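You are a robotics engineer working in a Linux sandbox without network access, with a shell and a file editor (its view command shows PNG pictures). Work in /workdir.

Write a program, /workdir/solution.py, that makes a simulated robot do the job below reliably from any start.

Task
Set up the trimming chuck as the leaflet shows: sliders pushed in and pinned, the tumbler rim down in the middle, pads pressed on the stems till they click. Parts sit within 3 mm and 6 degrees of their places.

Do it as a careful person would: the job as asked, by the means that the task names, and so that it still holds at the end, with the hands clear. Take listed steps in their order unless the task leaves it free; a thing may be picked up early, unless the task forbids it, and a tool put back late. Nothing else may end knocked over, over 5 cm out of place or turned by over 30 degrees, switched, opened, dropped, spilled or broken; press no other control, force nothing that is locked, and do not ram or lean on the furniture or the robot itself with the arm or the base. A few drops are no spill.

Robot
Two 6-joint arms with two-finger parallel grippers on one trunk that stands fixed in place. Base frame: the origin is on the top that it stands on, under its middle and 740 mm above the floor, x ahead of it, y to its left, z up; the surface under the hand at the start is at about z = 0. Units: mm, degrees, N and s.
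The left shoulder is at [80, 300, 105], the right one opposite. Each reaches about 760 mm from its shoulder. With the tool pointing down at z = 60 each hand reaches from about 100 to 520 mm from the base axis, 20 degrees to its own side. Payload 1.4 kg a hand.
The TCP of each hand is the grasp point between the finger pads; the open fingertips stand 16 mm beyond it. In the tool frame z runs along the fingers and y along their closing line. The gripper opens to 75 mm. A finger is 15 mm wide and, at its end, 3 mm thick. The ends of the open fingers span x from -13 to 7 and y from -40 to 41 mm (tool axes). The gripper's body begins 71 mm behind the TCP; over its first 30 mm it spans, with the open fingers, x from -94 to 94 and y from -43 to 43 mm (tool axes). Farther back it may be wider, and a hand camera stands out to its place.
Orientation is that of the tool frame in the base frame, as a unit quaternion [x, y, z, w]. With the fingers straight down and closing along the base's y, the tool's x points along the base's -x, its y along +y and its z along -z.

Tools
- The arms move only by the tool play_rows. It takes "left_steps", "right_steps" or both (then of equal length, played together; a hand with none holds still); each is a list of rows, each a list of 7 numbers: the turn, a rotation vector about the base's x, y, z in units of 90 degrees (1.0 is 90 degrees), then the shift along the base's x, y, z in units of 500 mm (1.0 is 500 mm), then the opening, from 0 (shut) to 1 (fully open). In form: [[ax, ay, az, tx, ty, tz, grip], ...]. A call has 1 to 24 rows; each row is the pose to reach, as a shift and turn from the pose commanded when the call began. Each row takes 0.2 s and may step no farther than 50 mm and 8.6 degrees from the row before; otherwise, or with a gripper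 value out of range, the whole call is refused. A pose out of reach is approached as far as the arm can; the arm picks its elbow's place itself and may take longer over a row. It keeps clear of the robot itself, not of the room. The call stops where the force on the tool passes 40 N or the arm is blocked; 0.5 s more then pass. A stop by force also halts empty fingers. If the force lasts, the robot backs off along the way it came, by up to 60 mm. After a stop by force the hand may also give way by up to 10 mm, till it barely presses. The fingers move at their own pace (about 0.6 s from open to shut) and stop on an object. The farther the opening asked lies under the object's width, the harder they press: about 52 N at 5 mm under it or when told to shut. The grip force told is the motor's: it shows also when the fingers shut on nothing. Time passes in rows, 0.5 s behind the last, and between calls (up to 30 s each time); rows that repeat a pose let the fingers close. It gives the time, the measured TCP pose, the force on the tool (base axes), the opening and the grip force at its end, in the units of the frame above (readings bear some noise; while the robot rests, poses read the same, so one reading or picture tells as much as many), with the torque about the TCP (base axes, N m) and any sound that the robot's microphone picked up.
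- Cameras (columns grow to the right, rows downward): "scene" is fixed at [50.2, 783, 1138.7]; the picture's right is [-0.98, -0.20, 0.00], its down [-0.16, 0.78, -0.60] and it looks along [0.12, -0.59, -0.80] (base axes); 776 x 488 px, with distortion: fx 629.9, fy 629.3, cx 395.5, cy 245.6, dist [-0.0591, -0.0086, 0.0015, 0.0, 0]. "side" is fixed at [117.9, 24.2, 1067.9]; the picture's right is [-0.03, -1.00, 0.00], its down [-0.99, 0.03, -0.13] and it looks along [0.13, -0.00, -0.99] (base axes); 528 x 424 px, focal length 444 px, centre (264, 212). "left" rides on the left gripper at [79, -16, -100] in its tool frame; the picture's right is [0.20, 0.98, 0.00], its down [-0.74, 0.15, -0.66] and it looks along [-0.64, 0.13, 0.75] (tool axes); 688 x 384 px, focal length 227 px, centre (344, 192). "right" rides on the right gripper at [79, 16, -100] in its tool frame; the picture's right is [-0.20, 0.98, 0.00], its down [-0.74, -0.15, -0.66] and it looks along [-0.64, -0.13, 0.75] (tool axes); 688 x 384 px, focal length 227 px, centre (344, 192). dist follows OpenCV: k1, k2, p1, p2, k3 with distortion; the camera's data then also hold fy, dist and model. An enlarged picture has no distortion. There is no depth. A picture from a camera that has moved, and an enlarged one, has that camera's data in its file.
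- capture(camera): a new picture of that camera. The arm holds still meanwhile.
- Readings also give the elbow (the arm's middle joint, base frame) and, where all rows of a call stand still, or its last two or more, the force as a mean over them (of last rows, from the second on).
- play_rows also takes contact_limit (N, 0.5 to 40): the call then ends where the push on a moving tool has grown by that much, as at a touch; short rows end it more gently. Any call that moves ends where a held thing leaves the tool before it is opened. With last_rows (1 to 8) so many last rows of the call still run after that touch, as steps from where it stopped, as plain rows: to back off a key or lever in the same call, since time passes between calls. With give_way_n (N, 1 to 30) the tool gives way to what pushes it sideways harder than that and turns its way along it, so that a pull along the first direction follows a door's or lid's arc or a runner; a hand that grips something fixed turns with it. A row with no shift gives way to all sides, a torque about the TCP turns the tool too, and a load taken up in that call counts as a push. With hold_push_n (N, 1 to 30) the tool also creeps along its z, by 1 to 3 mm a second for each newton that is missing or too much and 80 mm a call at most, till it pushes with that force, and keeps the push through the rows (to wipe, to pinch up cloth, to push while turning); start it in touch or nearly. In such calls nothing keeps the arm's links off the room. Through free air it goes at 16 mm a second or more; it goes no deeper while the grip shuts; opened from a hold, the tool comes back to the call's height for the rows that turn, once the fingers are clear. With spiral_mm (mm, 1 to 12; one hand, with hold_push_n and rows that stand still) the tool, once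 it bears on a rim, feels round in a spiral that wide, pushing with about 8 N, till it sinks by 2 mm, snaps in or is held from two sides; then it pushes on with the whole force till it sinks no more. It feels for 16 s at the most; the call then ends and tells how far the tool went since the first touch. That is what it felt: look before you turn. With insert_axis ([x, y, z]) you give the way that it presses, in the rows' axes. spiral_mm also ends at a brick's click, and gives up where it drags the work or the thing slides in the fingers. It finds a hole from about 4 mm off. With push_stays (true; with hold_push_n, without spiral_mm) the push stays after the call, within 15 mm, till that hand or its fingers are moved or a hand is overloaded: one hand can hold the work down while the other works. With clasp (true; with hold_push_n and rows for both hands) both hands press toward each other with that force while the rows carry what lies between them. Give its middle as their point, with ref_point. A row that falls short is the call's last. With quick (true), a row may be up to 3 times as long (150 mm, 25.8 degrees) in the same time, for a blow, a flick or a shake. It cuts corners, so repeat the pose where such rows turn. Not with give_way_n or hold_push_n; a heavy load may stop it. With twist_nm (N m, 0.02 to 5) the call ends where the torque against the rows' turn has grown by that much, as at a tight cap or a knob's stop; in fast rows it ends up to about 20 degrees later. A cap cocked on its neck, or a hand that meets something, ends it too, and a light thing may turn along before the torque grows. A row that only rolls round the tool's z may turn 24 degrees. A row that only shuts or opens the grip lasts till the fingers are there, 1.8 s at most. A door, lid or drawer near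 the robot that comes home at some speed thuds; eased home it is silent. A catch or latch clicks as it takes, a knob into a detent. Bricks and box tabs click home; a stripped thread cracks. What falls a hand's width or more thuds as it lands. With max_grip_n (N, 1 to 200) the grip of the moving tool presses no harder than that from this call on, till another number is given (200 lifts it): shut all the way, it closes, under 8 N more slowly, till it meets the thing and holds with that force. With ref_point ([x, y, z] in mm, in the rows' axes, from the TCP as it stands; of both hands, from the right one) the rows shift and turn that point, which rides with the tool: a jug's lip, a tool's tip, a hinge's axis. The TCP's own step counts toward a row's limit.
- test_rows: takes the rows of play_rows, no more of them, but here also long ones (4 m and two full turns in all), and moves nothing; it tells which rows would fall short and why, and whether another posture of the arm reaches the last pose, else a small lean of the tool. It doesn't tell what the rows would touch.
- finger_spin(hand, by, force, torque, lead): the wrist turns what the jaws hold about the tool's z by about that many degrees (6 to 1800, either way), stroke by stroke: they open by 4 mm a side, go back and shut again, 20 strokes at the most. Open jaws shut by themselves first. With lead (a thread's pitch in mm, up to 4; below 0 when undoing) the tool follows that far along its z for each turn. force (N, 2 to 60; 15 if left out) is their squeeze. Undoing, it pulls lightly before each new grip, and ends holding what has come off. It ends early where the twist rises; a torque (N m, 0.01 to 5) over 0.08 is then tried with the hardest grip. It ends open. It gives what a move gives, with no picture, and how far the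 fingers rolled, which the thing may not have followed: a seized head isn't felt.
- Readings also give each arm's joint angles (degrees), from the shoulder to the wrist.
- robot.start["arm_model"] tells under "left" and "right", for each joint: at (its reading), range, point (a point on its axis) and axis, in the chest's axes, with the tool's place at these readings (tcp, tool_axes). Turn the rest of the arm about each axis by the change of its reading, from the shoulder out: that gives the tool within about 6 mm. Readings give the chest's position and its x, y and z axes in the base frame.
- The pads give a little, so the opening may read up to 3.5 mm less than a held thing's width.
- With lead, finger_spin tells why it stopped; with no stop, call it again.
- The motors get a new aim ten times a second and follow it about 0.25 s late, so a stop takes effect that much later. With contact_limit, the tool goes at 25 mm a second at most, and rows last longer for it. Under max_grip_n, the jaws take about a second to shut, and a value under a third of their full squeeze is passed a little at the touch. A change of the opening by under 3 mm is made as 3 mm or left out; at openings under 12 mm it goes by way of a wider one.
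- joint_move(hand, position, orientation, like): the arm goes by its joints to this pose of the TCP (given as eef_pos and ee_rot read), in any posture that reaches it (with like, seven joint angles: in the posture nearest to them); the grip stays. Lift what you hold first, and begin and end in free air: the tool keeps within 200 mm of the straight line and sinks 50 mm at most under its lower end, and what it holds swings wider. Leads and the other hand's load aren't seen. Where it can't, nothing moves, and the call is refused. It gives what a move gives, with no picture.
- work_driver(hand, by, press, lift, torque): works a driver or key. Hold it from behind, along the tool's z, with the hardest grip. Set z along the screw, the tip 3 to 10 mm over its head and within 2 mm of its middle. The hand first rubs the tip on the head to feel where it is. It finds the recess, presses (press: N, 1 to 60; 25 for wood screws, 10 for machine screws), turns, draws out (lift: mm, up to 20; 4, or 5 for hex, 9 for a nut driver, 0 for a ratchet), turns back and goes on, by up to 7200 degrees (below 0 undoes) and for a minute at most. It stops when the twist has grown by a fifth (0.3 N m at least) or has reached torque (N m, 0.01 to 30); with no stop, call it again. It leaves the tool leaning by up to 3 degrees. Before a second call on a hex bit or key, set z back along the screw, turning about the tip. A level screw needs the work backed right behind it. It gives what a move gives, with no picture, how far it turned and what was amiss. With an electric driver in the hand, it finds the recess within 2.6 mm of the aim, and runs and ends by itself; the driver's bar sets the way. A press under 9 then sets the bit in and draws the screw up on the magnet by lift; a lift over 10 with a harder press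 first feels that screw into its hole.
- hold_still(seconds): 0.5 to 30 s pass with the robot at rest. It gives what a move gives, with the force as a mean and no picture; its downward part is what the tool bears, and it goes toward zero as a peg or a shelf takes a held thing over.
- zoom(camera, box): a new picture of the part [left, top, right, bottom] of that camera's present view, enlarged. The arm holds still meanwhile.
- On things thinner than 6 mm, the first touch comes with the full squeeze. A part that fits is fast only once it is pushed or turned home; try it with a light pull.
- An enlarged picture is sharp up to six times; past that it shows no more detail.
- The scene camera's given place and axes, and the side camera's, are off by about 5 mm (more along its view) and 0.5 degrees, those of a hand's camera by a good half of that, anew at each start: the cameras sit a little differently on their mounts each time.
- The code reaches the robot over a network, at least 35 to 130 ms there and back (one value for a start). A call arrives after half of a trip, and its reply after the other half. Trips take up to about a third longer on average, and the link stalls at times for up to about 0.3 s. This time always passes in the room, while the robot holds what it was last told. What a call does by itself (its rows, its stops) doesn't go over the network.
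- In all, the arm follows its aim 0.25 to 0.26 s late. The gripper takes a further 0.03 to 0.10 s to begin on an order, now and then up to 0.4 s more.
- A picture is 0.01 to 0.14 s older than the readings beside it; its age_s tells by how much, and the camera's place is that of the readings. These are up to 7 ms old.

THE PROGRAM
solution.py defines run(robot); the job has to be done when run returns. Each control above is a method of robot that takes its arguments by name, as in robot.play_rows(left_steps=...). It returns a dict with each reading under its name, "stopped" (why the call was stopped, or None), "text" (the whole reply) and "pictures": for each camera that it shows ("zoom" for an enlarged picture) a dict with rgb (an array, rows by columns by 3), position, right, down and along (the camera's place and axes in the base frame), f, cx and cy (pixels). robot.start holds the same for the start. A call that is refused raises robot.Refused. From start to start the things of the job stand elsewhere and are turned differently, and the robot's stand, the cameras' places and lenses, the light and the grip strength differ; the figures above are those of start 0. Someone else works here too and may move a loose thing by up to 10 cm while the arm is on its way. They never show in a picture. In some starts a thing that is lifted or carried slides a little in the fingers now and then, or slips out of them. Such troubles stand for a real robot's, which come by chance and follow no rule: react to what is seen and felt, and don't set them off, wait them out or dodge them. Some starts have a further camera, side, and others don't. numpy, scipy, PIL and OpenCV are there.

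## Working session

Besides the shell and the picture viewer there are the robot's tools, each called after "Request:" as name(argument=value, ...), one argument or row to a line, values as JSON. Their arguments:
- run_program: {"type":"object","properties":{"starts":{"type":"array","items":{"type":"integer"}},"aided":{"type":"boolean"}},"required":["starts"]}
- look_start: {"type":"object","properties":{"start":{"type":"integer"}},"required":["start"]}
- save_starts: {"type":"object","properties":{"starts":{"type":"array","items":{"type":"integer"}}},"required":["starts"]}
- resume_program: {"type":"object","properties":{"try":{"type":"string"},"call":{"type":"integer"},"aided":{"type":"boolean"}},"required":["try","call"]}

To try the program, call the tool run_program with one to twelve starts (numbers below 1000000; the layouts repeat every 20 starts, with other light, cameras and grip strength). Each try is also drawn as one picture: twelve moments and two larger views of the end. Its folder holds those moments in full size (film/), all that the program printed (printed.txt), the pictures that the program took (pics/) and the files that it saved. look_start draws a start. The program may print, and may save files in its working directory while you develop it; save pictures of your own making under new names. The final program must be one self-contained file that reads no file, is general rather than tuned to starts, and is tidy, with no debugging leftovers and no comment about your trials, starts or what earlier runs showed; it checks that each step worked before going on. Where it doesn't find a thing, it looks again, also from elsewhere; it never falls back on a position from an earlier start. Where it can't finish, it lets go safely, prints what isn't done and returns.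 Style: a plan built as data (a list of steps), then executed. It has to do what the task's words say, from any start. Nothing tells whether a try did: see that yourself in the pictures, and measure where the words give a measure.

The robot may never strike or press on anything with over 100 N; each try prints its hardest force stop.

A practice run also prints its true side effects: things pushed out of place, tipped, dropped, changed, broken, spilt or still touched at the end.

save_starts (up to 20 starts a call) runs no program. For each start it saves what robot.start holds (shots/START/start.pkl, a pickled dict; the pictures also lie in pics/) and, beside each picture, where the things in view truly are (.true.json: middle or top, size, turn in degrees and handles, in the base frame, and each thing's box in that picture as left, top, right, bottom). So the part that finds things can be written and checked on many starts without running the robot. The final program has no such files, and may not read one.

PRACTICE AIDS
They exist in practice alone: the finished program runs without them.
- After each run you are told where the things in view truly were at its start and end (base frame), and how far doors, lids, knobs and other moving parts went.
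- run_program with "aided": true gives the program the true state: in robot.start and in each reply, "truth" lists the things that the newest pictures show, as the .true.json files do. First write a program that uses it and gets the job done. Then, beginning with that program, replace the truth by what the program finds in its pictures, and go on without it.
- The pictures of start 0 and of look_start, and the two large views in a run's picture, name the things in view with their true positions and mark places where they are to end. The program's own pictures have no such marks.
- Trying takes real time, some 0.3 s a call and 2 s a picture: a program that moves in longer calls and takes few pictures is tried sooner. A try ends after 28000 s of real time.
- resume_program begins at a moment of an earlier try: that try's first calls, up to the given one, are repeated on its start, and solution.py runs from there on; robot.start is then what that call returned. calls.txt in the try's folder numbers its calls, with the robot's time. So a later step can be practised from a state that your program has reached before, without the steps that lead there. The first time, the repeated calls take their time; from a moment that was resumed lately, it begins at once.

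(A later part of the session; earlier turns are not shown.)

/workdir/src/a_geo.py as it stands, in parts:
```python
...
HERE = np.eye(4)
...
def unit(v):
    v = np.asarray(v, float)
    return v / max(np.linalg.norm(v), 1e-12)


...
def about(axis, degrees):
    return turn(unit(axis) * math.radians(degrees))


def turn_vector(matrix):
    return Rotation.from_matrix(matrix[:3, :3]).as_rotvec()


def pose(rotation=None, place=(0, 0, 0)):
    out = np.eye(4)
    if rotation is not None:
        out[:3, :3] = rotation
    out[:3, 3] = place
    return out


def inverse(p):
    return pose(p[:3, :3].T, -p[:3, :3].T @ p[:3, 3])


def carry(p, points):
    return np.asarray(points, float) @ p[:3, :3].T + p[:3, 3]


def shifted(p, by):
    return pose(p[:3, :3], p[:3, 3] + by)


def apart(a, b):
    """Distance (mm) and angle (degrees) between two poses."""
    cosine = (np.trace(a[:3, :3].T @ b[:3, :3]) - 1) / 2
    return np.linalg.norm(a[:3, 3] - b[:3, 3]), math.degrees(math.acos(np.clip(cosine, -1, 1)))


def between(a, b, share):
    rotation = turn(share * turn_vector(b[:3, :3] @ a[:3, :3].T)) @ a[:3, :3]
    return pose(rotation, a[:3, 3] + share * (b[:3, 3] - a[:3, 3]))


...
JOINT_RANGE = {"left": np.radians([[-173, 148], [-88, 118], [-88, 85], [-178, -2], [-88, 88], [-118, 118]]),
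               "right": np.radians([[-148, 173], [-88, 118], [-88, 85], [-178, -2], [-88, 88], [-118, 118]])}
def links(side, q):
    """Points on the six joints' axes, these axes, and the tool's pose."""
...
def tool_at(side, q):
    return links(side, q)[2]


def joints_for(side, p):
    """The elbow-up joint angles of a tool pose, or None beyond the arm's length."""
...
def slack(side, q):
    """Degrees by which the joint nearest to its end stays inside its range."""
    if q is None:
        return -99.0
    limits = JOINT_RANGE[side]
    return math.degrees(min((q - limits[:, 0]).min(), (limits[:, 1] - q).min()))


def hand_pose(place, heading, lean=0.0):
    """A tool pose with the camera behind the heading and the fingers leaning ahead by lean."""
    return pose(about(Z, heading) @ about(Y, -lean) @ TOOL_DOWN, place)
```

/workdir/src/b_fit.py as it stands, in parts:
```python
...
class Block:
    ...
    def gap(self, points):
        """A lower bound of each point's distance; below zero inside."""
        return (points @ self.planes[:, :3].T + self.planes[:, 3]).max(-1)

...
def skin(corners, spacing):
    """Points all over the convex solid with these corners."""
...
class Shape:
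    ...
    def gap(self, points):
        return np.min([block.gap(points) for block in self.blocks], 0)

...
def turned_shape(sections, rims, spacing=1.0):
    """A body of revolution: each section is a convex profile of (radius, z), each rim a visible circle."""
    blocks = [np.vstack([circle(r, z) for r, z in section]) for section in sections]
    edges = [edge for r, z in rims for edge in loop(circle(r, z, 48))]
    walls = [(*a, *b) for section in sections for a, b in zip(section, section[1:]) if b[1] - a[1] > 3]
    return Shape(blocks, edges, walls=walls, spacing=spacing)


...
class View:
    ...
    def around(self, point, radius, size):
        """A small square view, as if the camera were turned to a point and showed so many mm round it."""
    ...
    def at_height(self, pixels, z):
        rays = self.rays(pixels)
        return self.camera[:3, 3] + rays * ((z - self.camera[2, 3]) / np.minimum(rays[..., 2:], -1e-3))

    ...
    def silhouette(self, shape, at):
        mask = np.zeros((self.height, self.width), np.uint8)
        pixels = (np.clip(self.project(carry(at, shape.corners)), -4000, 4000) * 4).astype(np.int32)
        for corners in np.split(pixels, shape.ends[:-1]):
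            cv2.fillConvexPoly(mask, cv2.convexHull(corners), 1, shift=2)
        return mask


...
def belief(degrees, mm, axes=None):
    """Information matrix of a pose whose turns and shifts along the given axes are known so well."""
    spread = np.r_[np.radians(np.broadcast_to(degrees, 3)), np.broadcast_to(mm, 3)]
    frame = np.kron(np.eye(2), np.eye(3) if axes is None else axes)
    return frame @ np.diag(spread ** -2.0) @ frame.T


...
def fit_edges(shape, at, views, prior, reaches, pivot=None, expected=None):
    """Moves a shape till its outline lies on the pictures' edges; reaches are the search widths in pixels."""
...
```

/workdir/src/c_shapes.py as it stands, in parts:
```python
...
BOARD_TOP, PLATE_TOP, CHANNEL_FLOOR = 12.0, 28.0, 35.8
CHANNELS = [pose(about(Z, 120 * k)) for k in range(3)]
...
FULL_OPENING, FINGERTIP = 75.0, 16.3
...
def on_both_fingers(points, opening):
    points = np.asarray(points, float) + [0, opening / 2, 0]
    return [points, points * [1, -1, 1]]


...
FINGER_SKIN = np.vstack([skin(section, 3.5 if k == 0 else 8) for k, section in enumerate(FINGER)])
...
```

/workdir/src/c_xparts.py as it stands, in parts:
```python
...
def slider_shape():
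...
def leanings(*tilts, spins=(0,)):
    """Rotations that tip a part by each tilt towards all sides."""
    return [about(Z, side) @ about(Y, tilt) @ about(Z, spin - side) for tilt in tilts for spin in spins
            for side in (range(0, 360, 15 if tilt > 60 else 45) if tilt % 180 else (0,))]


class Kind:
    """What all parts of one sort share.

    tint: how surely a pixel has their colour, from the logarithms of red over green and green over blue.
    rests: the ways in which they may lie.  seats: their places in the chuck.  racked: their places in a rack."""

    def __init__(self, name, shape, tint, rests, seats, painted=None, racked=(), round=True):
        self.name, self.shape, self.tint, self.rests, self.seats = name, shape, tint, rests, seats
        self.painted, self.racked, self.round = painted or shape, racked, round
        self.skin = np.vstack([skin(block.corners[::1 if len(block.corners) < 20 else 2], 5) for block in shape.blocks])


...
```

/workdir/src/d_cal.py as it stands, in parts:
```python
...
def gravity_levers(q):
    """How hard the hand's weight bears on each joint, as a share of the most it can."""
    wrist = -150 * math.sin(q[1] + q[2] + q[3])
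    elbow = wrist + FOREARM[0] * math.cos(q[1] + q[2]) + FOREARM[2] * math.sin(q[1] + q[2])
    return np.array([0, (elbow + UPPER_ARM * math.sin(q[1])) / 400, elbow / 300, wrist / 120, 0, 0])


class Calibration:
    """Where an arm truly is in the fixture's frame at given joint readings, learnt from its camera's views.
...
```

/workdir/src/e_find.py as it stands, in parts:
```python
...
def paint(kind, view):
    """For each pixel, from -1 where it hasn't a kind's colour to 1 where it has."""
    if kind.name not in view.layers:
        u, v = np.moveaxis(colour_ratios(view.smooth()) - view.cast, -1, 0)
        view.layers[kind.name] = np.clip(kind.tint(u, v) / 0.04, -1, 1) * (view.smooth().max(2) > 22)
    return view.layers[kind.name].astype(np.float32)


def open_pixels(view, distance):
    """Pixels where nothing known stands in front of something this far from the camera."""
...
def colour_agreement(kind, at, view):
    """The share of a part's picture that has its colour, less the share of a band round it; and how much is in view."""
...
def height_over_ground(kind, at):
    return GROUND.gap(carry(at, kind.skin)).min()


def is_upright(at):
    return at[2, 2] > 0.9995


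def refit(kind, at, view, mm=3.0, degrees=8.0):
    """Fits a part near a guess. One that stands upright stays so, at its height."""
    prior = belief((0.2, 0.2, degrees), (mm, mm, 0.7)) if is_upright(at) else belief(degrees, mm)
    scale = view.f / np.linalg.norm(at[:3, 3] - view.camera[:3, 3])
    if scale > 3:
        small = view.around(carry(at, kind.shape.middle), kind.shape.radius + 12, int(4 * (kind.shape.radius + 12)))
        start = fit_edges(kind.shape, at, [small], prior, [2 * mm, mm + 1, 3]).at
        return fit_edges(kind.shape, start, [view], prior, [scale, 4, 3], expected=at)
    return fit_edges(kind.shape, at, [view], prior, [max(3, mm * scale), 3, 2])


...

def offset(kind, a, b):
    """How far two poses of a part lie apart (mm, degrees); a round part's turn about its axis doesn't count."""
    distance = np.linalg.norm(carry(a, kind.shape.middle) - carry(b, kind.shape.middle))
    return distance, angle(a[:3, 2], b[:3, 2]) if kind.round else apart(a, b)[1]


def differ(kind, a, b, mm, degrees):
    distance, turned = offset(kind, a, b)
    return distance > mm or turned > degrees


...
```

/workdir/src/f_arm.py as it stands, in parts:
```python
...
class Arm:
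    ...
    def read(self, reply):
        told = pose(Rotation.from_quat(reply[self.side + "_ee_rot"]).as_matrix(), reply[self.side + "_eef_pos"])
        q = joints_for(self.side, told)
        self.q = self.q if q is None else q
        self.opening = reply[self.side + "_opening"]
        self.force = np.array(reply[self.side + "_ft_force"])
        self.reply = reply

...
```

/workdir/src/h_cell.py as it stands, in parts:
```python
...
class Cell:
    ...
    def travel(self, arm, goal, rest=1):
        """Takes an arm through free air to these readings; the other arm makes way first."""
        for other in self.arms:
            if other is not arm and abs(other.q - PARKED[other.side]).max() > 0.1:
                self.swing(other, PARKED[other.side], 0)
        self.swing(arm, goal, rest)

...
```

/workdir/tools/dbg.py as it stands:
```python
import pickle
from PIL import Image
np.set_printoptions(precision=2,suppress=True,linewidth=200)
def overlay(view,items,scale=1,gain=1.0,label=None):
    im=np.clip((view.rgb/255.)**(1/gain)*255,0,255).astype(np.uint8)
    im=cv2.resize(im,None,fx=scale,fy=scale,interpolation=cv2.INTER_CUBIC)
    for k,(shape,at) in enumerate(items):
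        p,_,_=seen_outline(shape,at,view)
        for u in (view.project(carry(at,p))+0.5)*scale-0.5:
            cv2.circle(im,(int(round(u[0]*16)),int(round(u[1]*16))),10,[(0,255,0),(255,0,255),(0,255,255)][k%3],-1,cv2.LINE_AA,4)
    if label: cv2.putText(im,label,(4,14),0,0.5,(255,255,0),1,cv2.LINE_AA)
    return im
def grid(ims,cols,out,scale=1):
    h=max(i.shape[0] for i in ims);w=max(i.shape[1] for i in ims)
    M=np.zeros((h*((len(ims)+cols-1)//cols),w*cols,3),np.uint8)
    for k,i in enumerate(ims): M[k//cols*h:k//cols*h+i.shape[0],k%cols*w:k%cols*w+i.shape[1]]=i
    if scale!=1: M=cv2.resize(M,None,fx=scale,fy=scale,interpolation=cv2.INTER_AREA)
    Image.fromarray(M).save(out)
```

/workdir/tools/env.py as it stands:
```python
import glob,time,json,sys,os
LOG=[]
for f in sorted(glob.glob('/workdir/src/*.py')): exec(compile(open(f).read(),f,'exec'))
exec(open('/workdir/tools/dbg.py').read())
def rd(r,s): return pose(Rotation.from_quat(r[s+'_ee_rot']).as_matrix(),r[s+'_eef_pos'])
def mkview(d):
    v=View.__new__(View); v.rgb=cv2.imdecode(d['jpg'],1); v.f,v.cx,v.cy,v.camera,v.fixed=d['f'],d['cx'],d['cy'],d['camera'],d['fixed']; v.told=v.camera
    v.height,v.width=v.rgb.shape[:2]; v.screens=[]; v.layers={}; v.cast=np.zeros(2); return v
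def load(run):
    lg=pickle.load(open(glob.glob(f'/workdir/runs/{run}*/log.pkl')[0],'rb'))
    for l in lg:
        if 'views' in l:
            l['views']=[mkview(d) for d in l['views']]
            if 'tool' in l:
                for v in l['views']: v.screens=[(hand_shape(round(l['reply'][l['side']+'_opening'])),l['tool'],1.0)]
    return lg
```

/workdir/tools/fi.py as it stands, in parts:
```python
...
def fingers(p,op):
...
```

```bash
cd /workdir && python - <<'EOF'
exec(open('tools/env.py').read())
for run in ('014_start3','014_start24'):
  lg=load(run); D=[]
  for k in range(0,len(lg),4):
    L=lg[k:k+4]; P=np.array([tool_at(l['side'],l['q'])[:3,3]-tool_at(l['side'],l['aim'])[:3,3] for l in L])
    print(L[0]['side'][0],np.degrees(L[0]['q'][1:4]).round(),P[0],P[2],P[1],P[3]); D+=[P[0]-P[2],P[1]-P[3]]
  print(np.sqrt((np.array(D)**2).mean(0)/2))
EOF
```

```text
l [  6.   5. -11.] [-2.2  0.2 -0.8] [-1.4 -0.5  0.6] [ 2.   0.3 -1. ] [-0.1  0.3 -0.4]
l [ 20. -13.  -8.] [-1.2 -0.7  0.3] [-0.8 -1.8  0.6] [ 0.9  0.7 -1.9] [ 1.5  0.6 -2.9]
l [ 27. -22. -26.] [-1.6 -1.5  1.4] [-1.8 -0.9  3.5] [ 0.4  0.5 -3.4] [ 0.7  0.2 -3.6]
l [ 27. -20. -37.] [-1.2 -0.4  2.4] [-1.1 -1.2  2.3] [ 1.3  1.9 -3.1] [ 1.1  1.7 -6. ]
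l [-17.  29. -42.] [-0.1 -0.1 -2.9] [-0.5  0.  -1.3] [ 0.6 -0.4 -0.8] [ 0.2 -0.2 -0. ]
l [-13.  12. -29.] [-1.3 -0.7 -2.1] [-1.4 -0.2 -0.8] [-0.5  0.6 -0.4] [ 0.1  0.8 -1. ]
r [  6.   5. -12.] [-0.9 -0.9 -1. ] [-1.4 -1.3 -0.7] [-0.  1.  0.] [ 0.6  0.9 -0.6]
r [ 20. -13.  -8.] [-1.2  0.3  0.2] [-1.3 -1.7 -0.7] [ 0.6  1.8 -2.7] [ 0.4  0.7 -2.1]
r [ 28. -23. -26.] [ 1.  -0.2  1.4] [ 0.2 -1.8  1.1] [-1.1  0.9 -2.7] [-0.8  1.2 -3.3]
r [ 27. -21. -37.] [ 0.9 -1.8  2.1] [ 0.6 -2.5  2.5] [-1.8  0.9 -3.8] [-1.1  0.7 -4.5]
r [-17.  29. -41.] [ 0.  -1.4 -2.3] [ 0.3 -2.6 -1.5] [0.7 0.5 0.7] [-0.7  1.5  1.1]
r [-13.  12. -29.] [-0.4 -1.2 -1.3] [-1.5 -1.2 -1.5] [-0.6  1.  -0.1] [-0.3  0.7 -0.8]
[0.49 0.55 0.73]
l [  6.   5. -11.] [-1.  -0.5 -0.7] [-1.8  0.5 -0.4] [ 1.4  0.7 -0.4] [ 0.9  0.7 -0.8]
l [ 20. -13.  -8.] [-1.2 -0.7  0.9] [-1.2 -0.4  1. ] [ 1.   0.8 -2.4] [ 0.7  1.2 -2.2]
l [ 27. -22. -26.] [-0.7 -0.9  2.8] [-2.4  0.4  1.3] [ 0.4  0.9 -3.6] [ 0.6  0.5 -4.4]
l [ 27. -20. -37.] [-1.6 -1.2  3.2] [-1.6 -0.6  2.4] [ 0.5  2.1 -4.9] [ 0.7  1.  -4.3]
l [-18.  29. -41.] [-0.9  0.2 -1.6] [-1.3 -0.3 -1.4] [ 1.1  0.  -0.4] [-0.3 -0.4  0. ]
l [-13.  11. -29.] [-0.9 -0.2 -0.6] [-1.2 -0.8 -1.6] [-0.6  0.3 -0.5] [0.1 0.3 0.2]
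r [  6.   4. -11.] [-1.   0.2 -0.9] [-1.2  0.2 -0.3] [ 1.3  0.5 -1.5] [ 0.6  0.  -1.2]
r [ 20. -12.  -8.] [-1.3 -1.  -0.1] [-1.   0.1  0.5] [ 0.7  0.7 -1.9] [ 0.3  0.9 -1.5]
r [ 27. -22. -26.] [ 0.1 -1.6  2.7] [ 0.6 -1.5  2.1] [-0.6  0.5 -4.7] [-0.8  0.1 -5.4]
r [ 27. -20. -37.] [ 0.6 -1.3  2.3] [ 0.2 -1.2  2. ] [-0.2  1.7 -4.9] [-0.2  0.4 -5.3]
r [-18.  29. -41.] [-0.2 -1.1 -2.7] [ 0.  -0.5 -2. ] [ 0.3 -0.1 -0.2] [-0.7  0.1  0.3]
r [-13.  12. -29.] [-0.5 -0.6 -2.2] [-0.4 -0.1 -1.4] [-0.3 -0.1 -0.8] [-0.4  0.1 -0.2]
[0.43 0.44 0.45]
```

```bash
cd /workdir
python - <<'EOF'
import re
p='src/f_arm.py'; s=open(p).read()
new='''

# ---------------------------------------------------------------- moving an arm

class Setback(Exception):
    """A move that didn't go as meant; the step that made it may be tried again."""


def joint_friction(q):
    """How far each joint usually trails its command while it turns."""
    return np.radians([0.3, 0.05, 0.1, 0.45, 0.42, 0.42] + [0, 0.8, 0.6, 0.3, 0, 0] * abs(gravity_levers(q)))


class Arm:
    """One arm. Its joints are soft and stick, so each is commanded past its goal by what it is known to trail."""

    STIFFNESS = np.array([80, 80, 80, 10, 10, 10.0])
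    ROCKING = 1.4 * np.array([1, 1, -1, 1, -1, -1])

    def __init__(self, robot, side):
        self.robot, self.side = robot, side
        self.calibration = Calibration(side)
        self.trim = HERE
        self.cast = np.zeros(2)
        self.grip = FULL_OPENING
        self.load = None
        self.clicks = 0
        self.sag, self.drag, self.sense = np.zeros(6), np.ones(6), np.zeros(6)
        self.lag_doubt = np.tile(np.diag([math.radians(0.2), 0.2]) ** 2, (6, 1, 1))
        self.read(robot.start)
        self.aim = self.q

    def read(self, reply):
        told = pose(Rotation.from_quat(reply[self.side + "_ee_rot"]).as_matrix(), reply[self.side + "_eef_pos"])
        q = joints_for(self.side, told)
        self.q = self.q if q is None else q
        self.opening = reply[self.side + "_opening"]
        self.clicks += "click" in reply.get("text", "")
        self.reply = reply

    def tool(self, q=None):
        return self.trim @ self.calibration.links(self.q if q is None else q)[2]

    def camera(self):
        return self.tool() @ self.calibration.mount

    def width(self):
        """The true gap between the fingers."""
        return self.load.width if self.load else self.opening

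    def joints(self, tool, margin=1.5):
        """The readings for a tool pose, or None where the arm can't take it."""
        q = self.calibration.joints(inverse(self.trim) @ tool)
        return q if slack(self.side, q) > margin else None

    def line(self, goal, step):
        """Readings along a straight move of the tool."""
        start = self.tool()
        distance, degrees = apart(start, goal)
        count = int(max(distance / step, degrees / 4)) + 1
        path = [self.joints(between(start, goal, (k + 1) / count), 0) for k in range(count)]
        if any(q is None for q in path):
            raise Setback(f"the {self.side} arm can't reach")
        return path

    def rebase(self, rise=0.0):
        """Commands the arm to where it stands, so that its command is known again."""
        told = tool_at(self.side, self.q + self.sag - np.radians([0, rise, 0, 0, 0, 0]))
        try:
            self.read(self.robot.joint_move(hand=self.side, position=told[:3, 3].tolist(),
                                            orientation=Rotation.from_matrix(told[:3, :3]).as_quat().tolist()))
        except self.robot.Refused:
            print(f"The {self.side} arm goes on from its last command.")
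        self.aim = joints_for(self.side, told)

    def play(self, aims, **options):
        """Commands the joints through these angles, in rows that are short enough."""
        limits = JOINT_RANGE[self.side]
        rows, last = [], self.aim
        for aim in np.clip(aims, limits[:, 0], limits[:, 1]):
            distance, degrees = apart(tool_at(self.side, last), tool_at(self.side, aim))
            count = int(max(distance / 36, degrees / 6.5, abs(aim - last).max() / 0.12)) + 1
            rows += list(np.linspace(last, aim, count + 1)[1:])
            last = aim
        for first in range(0, len(rows), 24):
            start = tool_at(self.side, self.aim)
            steps = [[*turn_vector(p @ inverse(start)) / (math.pi / 2), *(p[:3, 3] - start[:3, 3]) / 500,
                      self.grip / FULL_OPENING] for p in (tool_at(self.side, row) for row in rows[first:first + 24])]
            self.read(self.robot.play_rows(**{self.side + "_steps": np.array(steps).tolist()}, **options))
            self.aim = rows[first:first + 24][-1]
            if self.reply["stopped"]:
                reason = self.reply["stopped"]
                self.rebase()
                raise Setback(f"the {self.side} arm was stopped: {reason}")

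    def aims_for(self, path):
        """The commands under which the joints run along a path."""
        aims, last = [], self.q
        for q in path:
            moving = abs(q - last) > np.radians(0.1)
            self.sense = np.where(moving, np.sign(q - last), self.sense)
            last = np.where(moving, q, last)
            aims.append(q + self.sag + self.drag * joint_friction(q) * self.sense * np.where(last == self.q, 0.5, 1))
        return aims

    def follow(self, path, rest=1):
        """Moves through free air along joint angles, and learns how far each joint trails."""
        before, aims = self.q, self.aims_for(path)
        self.play(aims + aims[-1:] * rest)
        self.learn_lag(self.q - before)

    def learn_lag(self, travel):
        """A Kalman step for each joint's sag and friction, from how far it ended behind its command."""
        for j, friction in enumerate(joint_friction(self.q) * self.sense):
            self.lag_doubt[j] += np.diag([(0.003 * np.linalg.norm(travel)) ** 2 + math.radians(0.04) ** 2, 0.03 ** 2])
            terms = np.array([1, friction])
            miss = np.clip(self.aim[j] - self.q[j] - terms @ (self.sag[j], self.drag[j]), -0.01, 0.01)
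            if abs(travel[j]) > math.radians(0.4):
                spread = self.lag_doubt[j] @ terms
                gain = spread / (terms @ spread + math.radians(0.17) ** 2)
                self.sag[j] += gain[0] * miss
                self.drag[j] = np.clip(self.drag[j] + gain[1] * miss, 0.5, 1.8)
                self.lag_doubt[j] -= np.outer(gain, spread)

    def glide(self, goal, step=10, rest=1):
        self.follow(self.line(goal, step), rest)

    def settle(self, goal, point, tolerance):
        """Brings the tool to a goal, anew from a little above it till a point that rides with it is near enough."""
        lead = np.zeros(3)
        for attempt in range(5):
            if attempt:
                self.glide(shifted(goal, lead + 6 * Z), rest=0)
            self.glide(shifted(goal, lead), 1.5 if apart(self.tool(), goal)[0] < 12 else 4)
            miss = carry(self.tool() @ inverse(goal), point) - point
            print('     settle',miss)  #DBG
            if math.hypot(miss[0], miss[1]) < tolerance * (1 + attempt / 5) and abs(miss[2]) < 2 * tolerance + 1:
                break
            lead = np.clip(lead - 0.5 * miss, -2, 2)

    def lead_for(self, force, point):
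        """How far to command each joint past its place so that the tool pushes at a point with a force."""
        points, axes, _ = self.calibration.links(self.q)
        return np.cross(axes, point - points) @ force / 1000 / self.STIFFNESS

    def shove(self, goal, point, push, bearing=np.zeros(3)):
        """Slides the tool along the line of a push to a goal, rocking it and pushing wherever it sticks.

        The point is where the push acts at the goal. Gives how far the tool ends short of the goal."""
        along, strength = unit(push), np.linalg.norm(push)
        short, share, stride = (goal[:3, 3] - self.tool()[:3, 3]) @ along, 0.0, 7.0
        for _ in range(12):
            step = np.clip(short, 0, stride if share == 0 else 2)
            aims = self.aims_for(self.line(shifted(goal, -(short - step) * along), max(1.5, step / 7)))
            lead = self.lead_for(share * push + bearing, point - short * along)
            if share:
                steady = aims[-1] - self.drag * joint_friction(self.q) * self.sense + lead
                rise = np.linspace(self.aim, steady, int(share * strength / 4) + 2)[1:]
                aims = [*rise, *(steady + sign * self.ROCKING * joint_friction(self.q) for sign in (1, -1, 1, -1, 0.5))]
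            self.play([aim + (share == 0) * lead for aim in aims + aims[-1:]])
            before, short = short, (goal[:3, 3] - self.tool()[:3, 3]) @ along
            print('     shove %.1f N short %.1f'%(share*strength,short),self.tool()[:3,3]-goal[:3,3],self.reply[self.side+'_ft_force'],self.clicks)  #DBG
            if before - short > max(1.5, 0.5 * step):
                share, stride = (0.0 if short > 3 else share), 16.0
            elif share == 1:
                break
            else:
                share = min(1.0, share + max(0.34, 4 / strength))
        return short

    def relax(self):
        """Takes the push off the tool where it stands."""
        self.play(list(np.linspace(self.aim, self.q + self.sag, int(abs(self.aim - self.q).max() / 0.03) + 2)[1:]))

    def set_grip(self, opening, **options):
        self.grip = float(np.clip(opening, 0, FULL_OPENING))
        self.play([self.aim] * 3, **options)
'''
open(p,'w').write(new)
EOF
python - <<'EOF'
p='/workdir/src/c_xparts.py'; s=open(p).read()
a=s.index('class Kind:'); 
new='''class Hold:
    """One way to take a part: the tool's pose in the part's frame, the width there, and how unwelcome it is."""

    def __init__(self, tool, width, cost):
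        self.tool, self.width, self.cost = tool, width, cost


def holds_at(point, width, spins=(0,), cost=0.0):
    """Holds that pinch a part at a point, leaning by all angles about the closing line, deep or at the fingertips."""
    return [Hold(hand_pose(point, spin, lean) @ pose(None, -np.array(contact)), width, cost + extra + (lean / 30) ** 2)
            for spin in spins for lean in (*range(-170, 181, 10), -135, -55, -45, 45, 55, 135)
            for contact, extra in (((-1, 0, 7.5), 0), ((1, 0, 11.5), 1.5))]


class Kind:
    """What all parts of one sort share.

    tint: how surely a pixel has their colour, from the logarithms of red over green and green over blue.
    rests: the ways in which they may lie.  seats: their places in the chuck.  racked: their places in a rack.
    way: the points, from a seat, that lead into it.  depth: how far they go in once they are at its mouth."""

    def __init__(self, name, shape, tint, rests, holds, seats, way, depth, push,
                 painted=None, racked=(), round=True, squeeze=200):
        self.name, self.shape, self.tint, self.rests, self.seats = name, shape, tint, rests, seats
        self.way, self.depth, self.push = np.array(way, float), depth, push
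        self.painted, self.racked, self.round, self.squeeze = painted or shape, racked, round, squeeze
        self.spins = [pose(about(Z, spin)) for spin in (YAWS if round else (0,))]
        self.skin = np.vstack([skin(block.corners[::1 if len(block.corners) < 20 else 2], 5) for block in shape.blocks])
        self.holds = [hold for hold in holds
                      if shape.gap(carry(hold.tool, np.vstack(on_both_fingers(FINGER_SKIN, hold.width)))).min() > -2.5]


def in_channels(radius, z):
    return [channel @ pose(None, (radius, 0, z)) for channel in CHANNELS]


STEM_HOLE, PIN_HOLE, SLIDER_HOME = -16.5, 15.0, 59.0
PIN_HEAD = [(9, 15), (9, 31), (7, 33)]
YAWS = range(0, 360, 15)

SLIDER = Kind("slider", slider_shape(), round=False,
              tint=lambda u, v: -0.4 - u - v,
              rests=leanings(0, 22, spins=YAWS) + [about(Z, yaw) @ about(axis, tilt) for yaw in YAWS for axis, tilt in
                                                   ((X, 99), (X, -99), (Y, -90), (Y, 146))],
              holds=holds_at((-15, 0, 20), 22, (0, 180)) + holds_at((-15.1, 0, 20.5), 23.8, (90, 270), 0.7),
              seats=in_channels(SLIDER_HOME, CHANNEL_FLOOR), way=[(33, 0, 20), (33, 0, 0), (0, 0, 0)], depth=4.6, push=8)
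PIN = Kind("pin", turned_shape([[(2, 0), (3, 1), (3, 15)], PIN_HEAD], [(3, 1)] + PIN_HEAD),
           painted=turned_shape([PIN_HEAD], []),
           tint=lambda u, v: np.minimum(u - 0.33, (0.55 * u - v) * 1.5),
           rests=leanings(0, 25, 70, 90, 180), holds=holds_at((0, 0, 25), 18),
           racked=[pose(None, (x, 265, 12.9)) for x in (90, 35, -20)],
           seats=in_channels(SLIDER_HOME + PIN_HOLE, 28.7), way=[(0, 0, 30), (0, 0, 0)], depth=15, push=8)
STEM = Kind("stem", turned_shape([[(5, 0), (6, 1), (6, 48)], [(4, 48), (4, 59), (3, 60)]],
                                 [(6, 1), (6, 48), (4, 48), (4, 59), (3, 60)]),
            tint=None, rests=leanings(0, 90), holds=holds_at((0, 0, 39), 12),
            racked=[pose(None, (x, -175, 12)) for x in (90, 40, -10)],
            seats=in_channels(SLIDER_HOME + STEM_HOLE, 42), way=[(0, 0, 36), (0, 0, 0)], depth=21.8, push=8)
TUMBLER = Kind("tumbler", turned_shape([[(28, 0), (21.2, 83), (19.3, 85)]], [(28, 0), (21.2, 83), (19.3, 85)], 1.5),
               tint=lambda u, v: np.minimum(np.minimum(u - 0.34, v - 0.6 * u), 0.8 - v),
               rests=leanings(0, 16, 95, 180), holds=holds_at((0, 0, 68), 45.5), squeeze=18,
               seats=[pose(None, (0, 0, PLATE_TOP))], way=[(0, 0, 86), (0, 0, 0)], depth=12, push=3)
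PAD = Kind("pad", turned_shape([[(15, 0), (17, 2), (17, 18), (15, 20)]], [(4.5, 0), (15, 0), (17, 2), (17, 18), (15, 20)]),
           tint=lambda u, v: (v - 1.2 * u - 0.45) / 2,
           rests=leanings(0, 20, 40, 90, 140, 180), holds=holds_at((0, 0, 12.5), 34),
           seats=in_channels(SLIDER_HOME + STEM_HOLE, 90), way=[(0, 0, 32), (0, 0, 0)], depth=12, push=24)
KINDS = [SLIDER, PIN, STEM, TUMBLER, PAD]


class Part:
    """One part: where it lies and the views that tell so, or which arm holds it and how."""

    def __init__(self, kind, at, merit, views):
        self.kind, self.at, self.merit, self.views = kind, at, merit, views
        self.holder, self.in_hand, self.width = None, None, None
        self.seat = None

    def place(self):
        return self.holder.tool() @ self.in_hand if self.holder else self.at

    def middle(self):
        return carry(self.place(), self.kind.shape.middle)

    def corners(self):
        return carry(self.place(), self.kind.shape.corners)

    def doubt(self):
        return 0.0 if self.seat is not None else 1.5 if self.merit > 0.72 else 5.0

    def skin_in_hand(self):
        return carry(self.in_hand, self.kind.skin)
'''
open(p,'w').write(s[:a]+new)

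p='/workdir/src/e_find.py'; s=open(p).read()
a=s.index('def refit('); b=s.index('def offset(')
new='''def distance_to(view, point):
    return np.linalg.norm(point - view.camera[:3, 3])


def refit(kind, at, views, prior=None, mm=3.0, pivot=None, expected=None):
    """Fits a part that lies within some mm of a guess. Without a prior, one that stands upright stays so, at its height."""
    if prior is None:
        prior = belief((0.2, 0.2, 8), (3, 3, 0.7)) if is_upright(at) else belief(8, 3)
    middle, radius = carry(at, kind.shape.middle), kind.shape.radius + 12
    scales = [view.f / distance_to(view, middle) for view in views]
    coarse = [view.around(middle, radius, int(4 * radius)) if scale > 2.5 else view for view, scale in zip(views, scales)]
    expected = at if expected is None else expected
    fit = fit_edges(kind.shape, at, coarse, prior, [max(3, mm * min(max(scales), 2)), 3, 2], pivot, expected)
    if max(scales) > 2.5:
        fit = fit_edges(kind.shape, fit.at, views, prior, [max(scales) * 0.7 + 2, 4, 3], pivot, expected)
    return fit


def merit(kind, fit, views):
    """How well some views bear out a fitted part: near 1 for a true one."""
    socketed = any(not differ(kind, fit.at, seat, 4, 8) for seat in [*kind.racked, *kind.seats])
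    afloat = 0 if socketed else max(0, abs(height_over_ground(kind, fit.at)) - 2) / 15
    if kind.tint is None:
        return fit.support - afloat
    agreements, shares = np.array([colour_agreement(kind, fit.at, view) for view in views]).T
    agreement = agreements @ shares / (shares.sum() + 1e-3)
    return (fit.support + agreement) / 2 * min(1, 0.4 + shares.max()) - afloat - 0.04 * (not is_upright(fit.at))


def guesses_for(kind, view, pixel, tries):
    """Some poses, all different, in which a part would cover a patch of its colour."""
    middle = kind.painted.middle
    rough = view.at_height(pixel, BOARD_TOP + middle[2])
    small = view.around(rough, kind.painted.radius * 2.4, 84)
    signal = paint(kind, small) * open_pixels(small, distance_to(view, rough)) * small.valid
    floors = [0.0, BOARD_TOP] + [PLATE_TOP, CHANNEL_FLOOR] * bool(np.hypot(rough[0], rough[1]) < 150)
    guesses = []
    for rest, floor in itertools.product(kind.rests, floors):
        height = floor - ((kind.shape.corners - middle) @ rest[2]).min()
        at = pose(rest, small.at_height(np.array([small.cx, small.cy]), height) - rest @ middle)
        stamp = small.silhouette(kind.painted, at)[18:-18, 18:-18].astype(np.float32)
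        _, score, _, corner = cv2.minMaxLoc(cv2.matchTemplate(signal, stamp, cv2.TM_CCORR))
        place = small.at_height(np.array([small.cx, small.cy]) + corner - 18, height)
        guesses.append((score, pose(rest, place - rest @ middle)))
    guesses = [at for _, at in sorted(guesses, key=lambda guess: -guess[0])]
    guesses = [at for at in guesses[:40 * tries] if abs(height_over_ground(kind, at)) < (3 if is_upright(at) else 6)]
    chosen = [seat for seat in kind.racked if np.linalg.norm(carry(seat, middle) - rough) < 25]
    chosen += [at for at in guesses if is_upright(at)][:1]
    for at in guesses:
        if len(chosen) <= tries and all(differ(kind, at, other, 5, 25) for other in chosen):
            chosen.append(at)
    return chosen


def best_fit(kind, guesses, views):
    """The pose, fitted from one of the guesses, that the views bear out best, and its merit."""
    fits = [refit(kind, at, views) for at in guesses]
    return max([(fit.at, merit(kind, fit, views)) for fit in fits] + [(HERE, -1)], key=lambda found: found[1])


'''
open(p,'w').write(s[:a]+new+s[b:])
EOF
```

```text
(no output)
```

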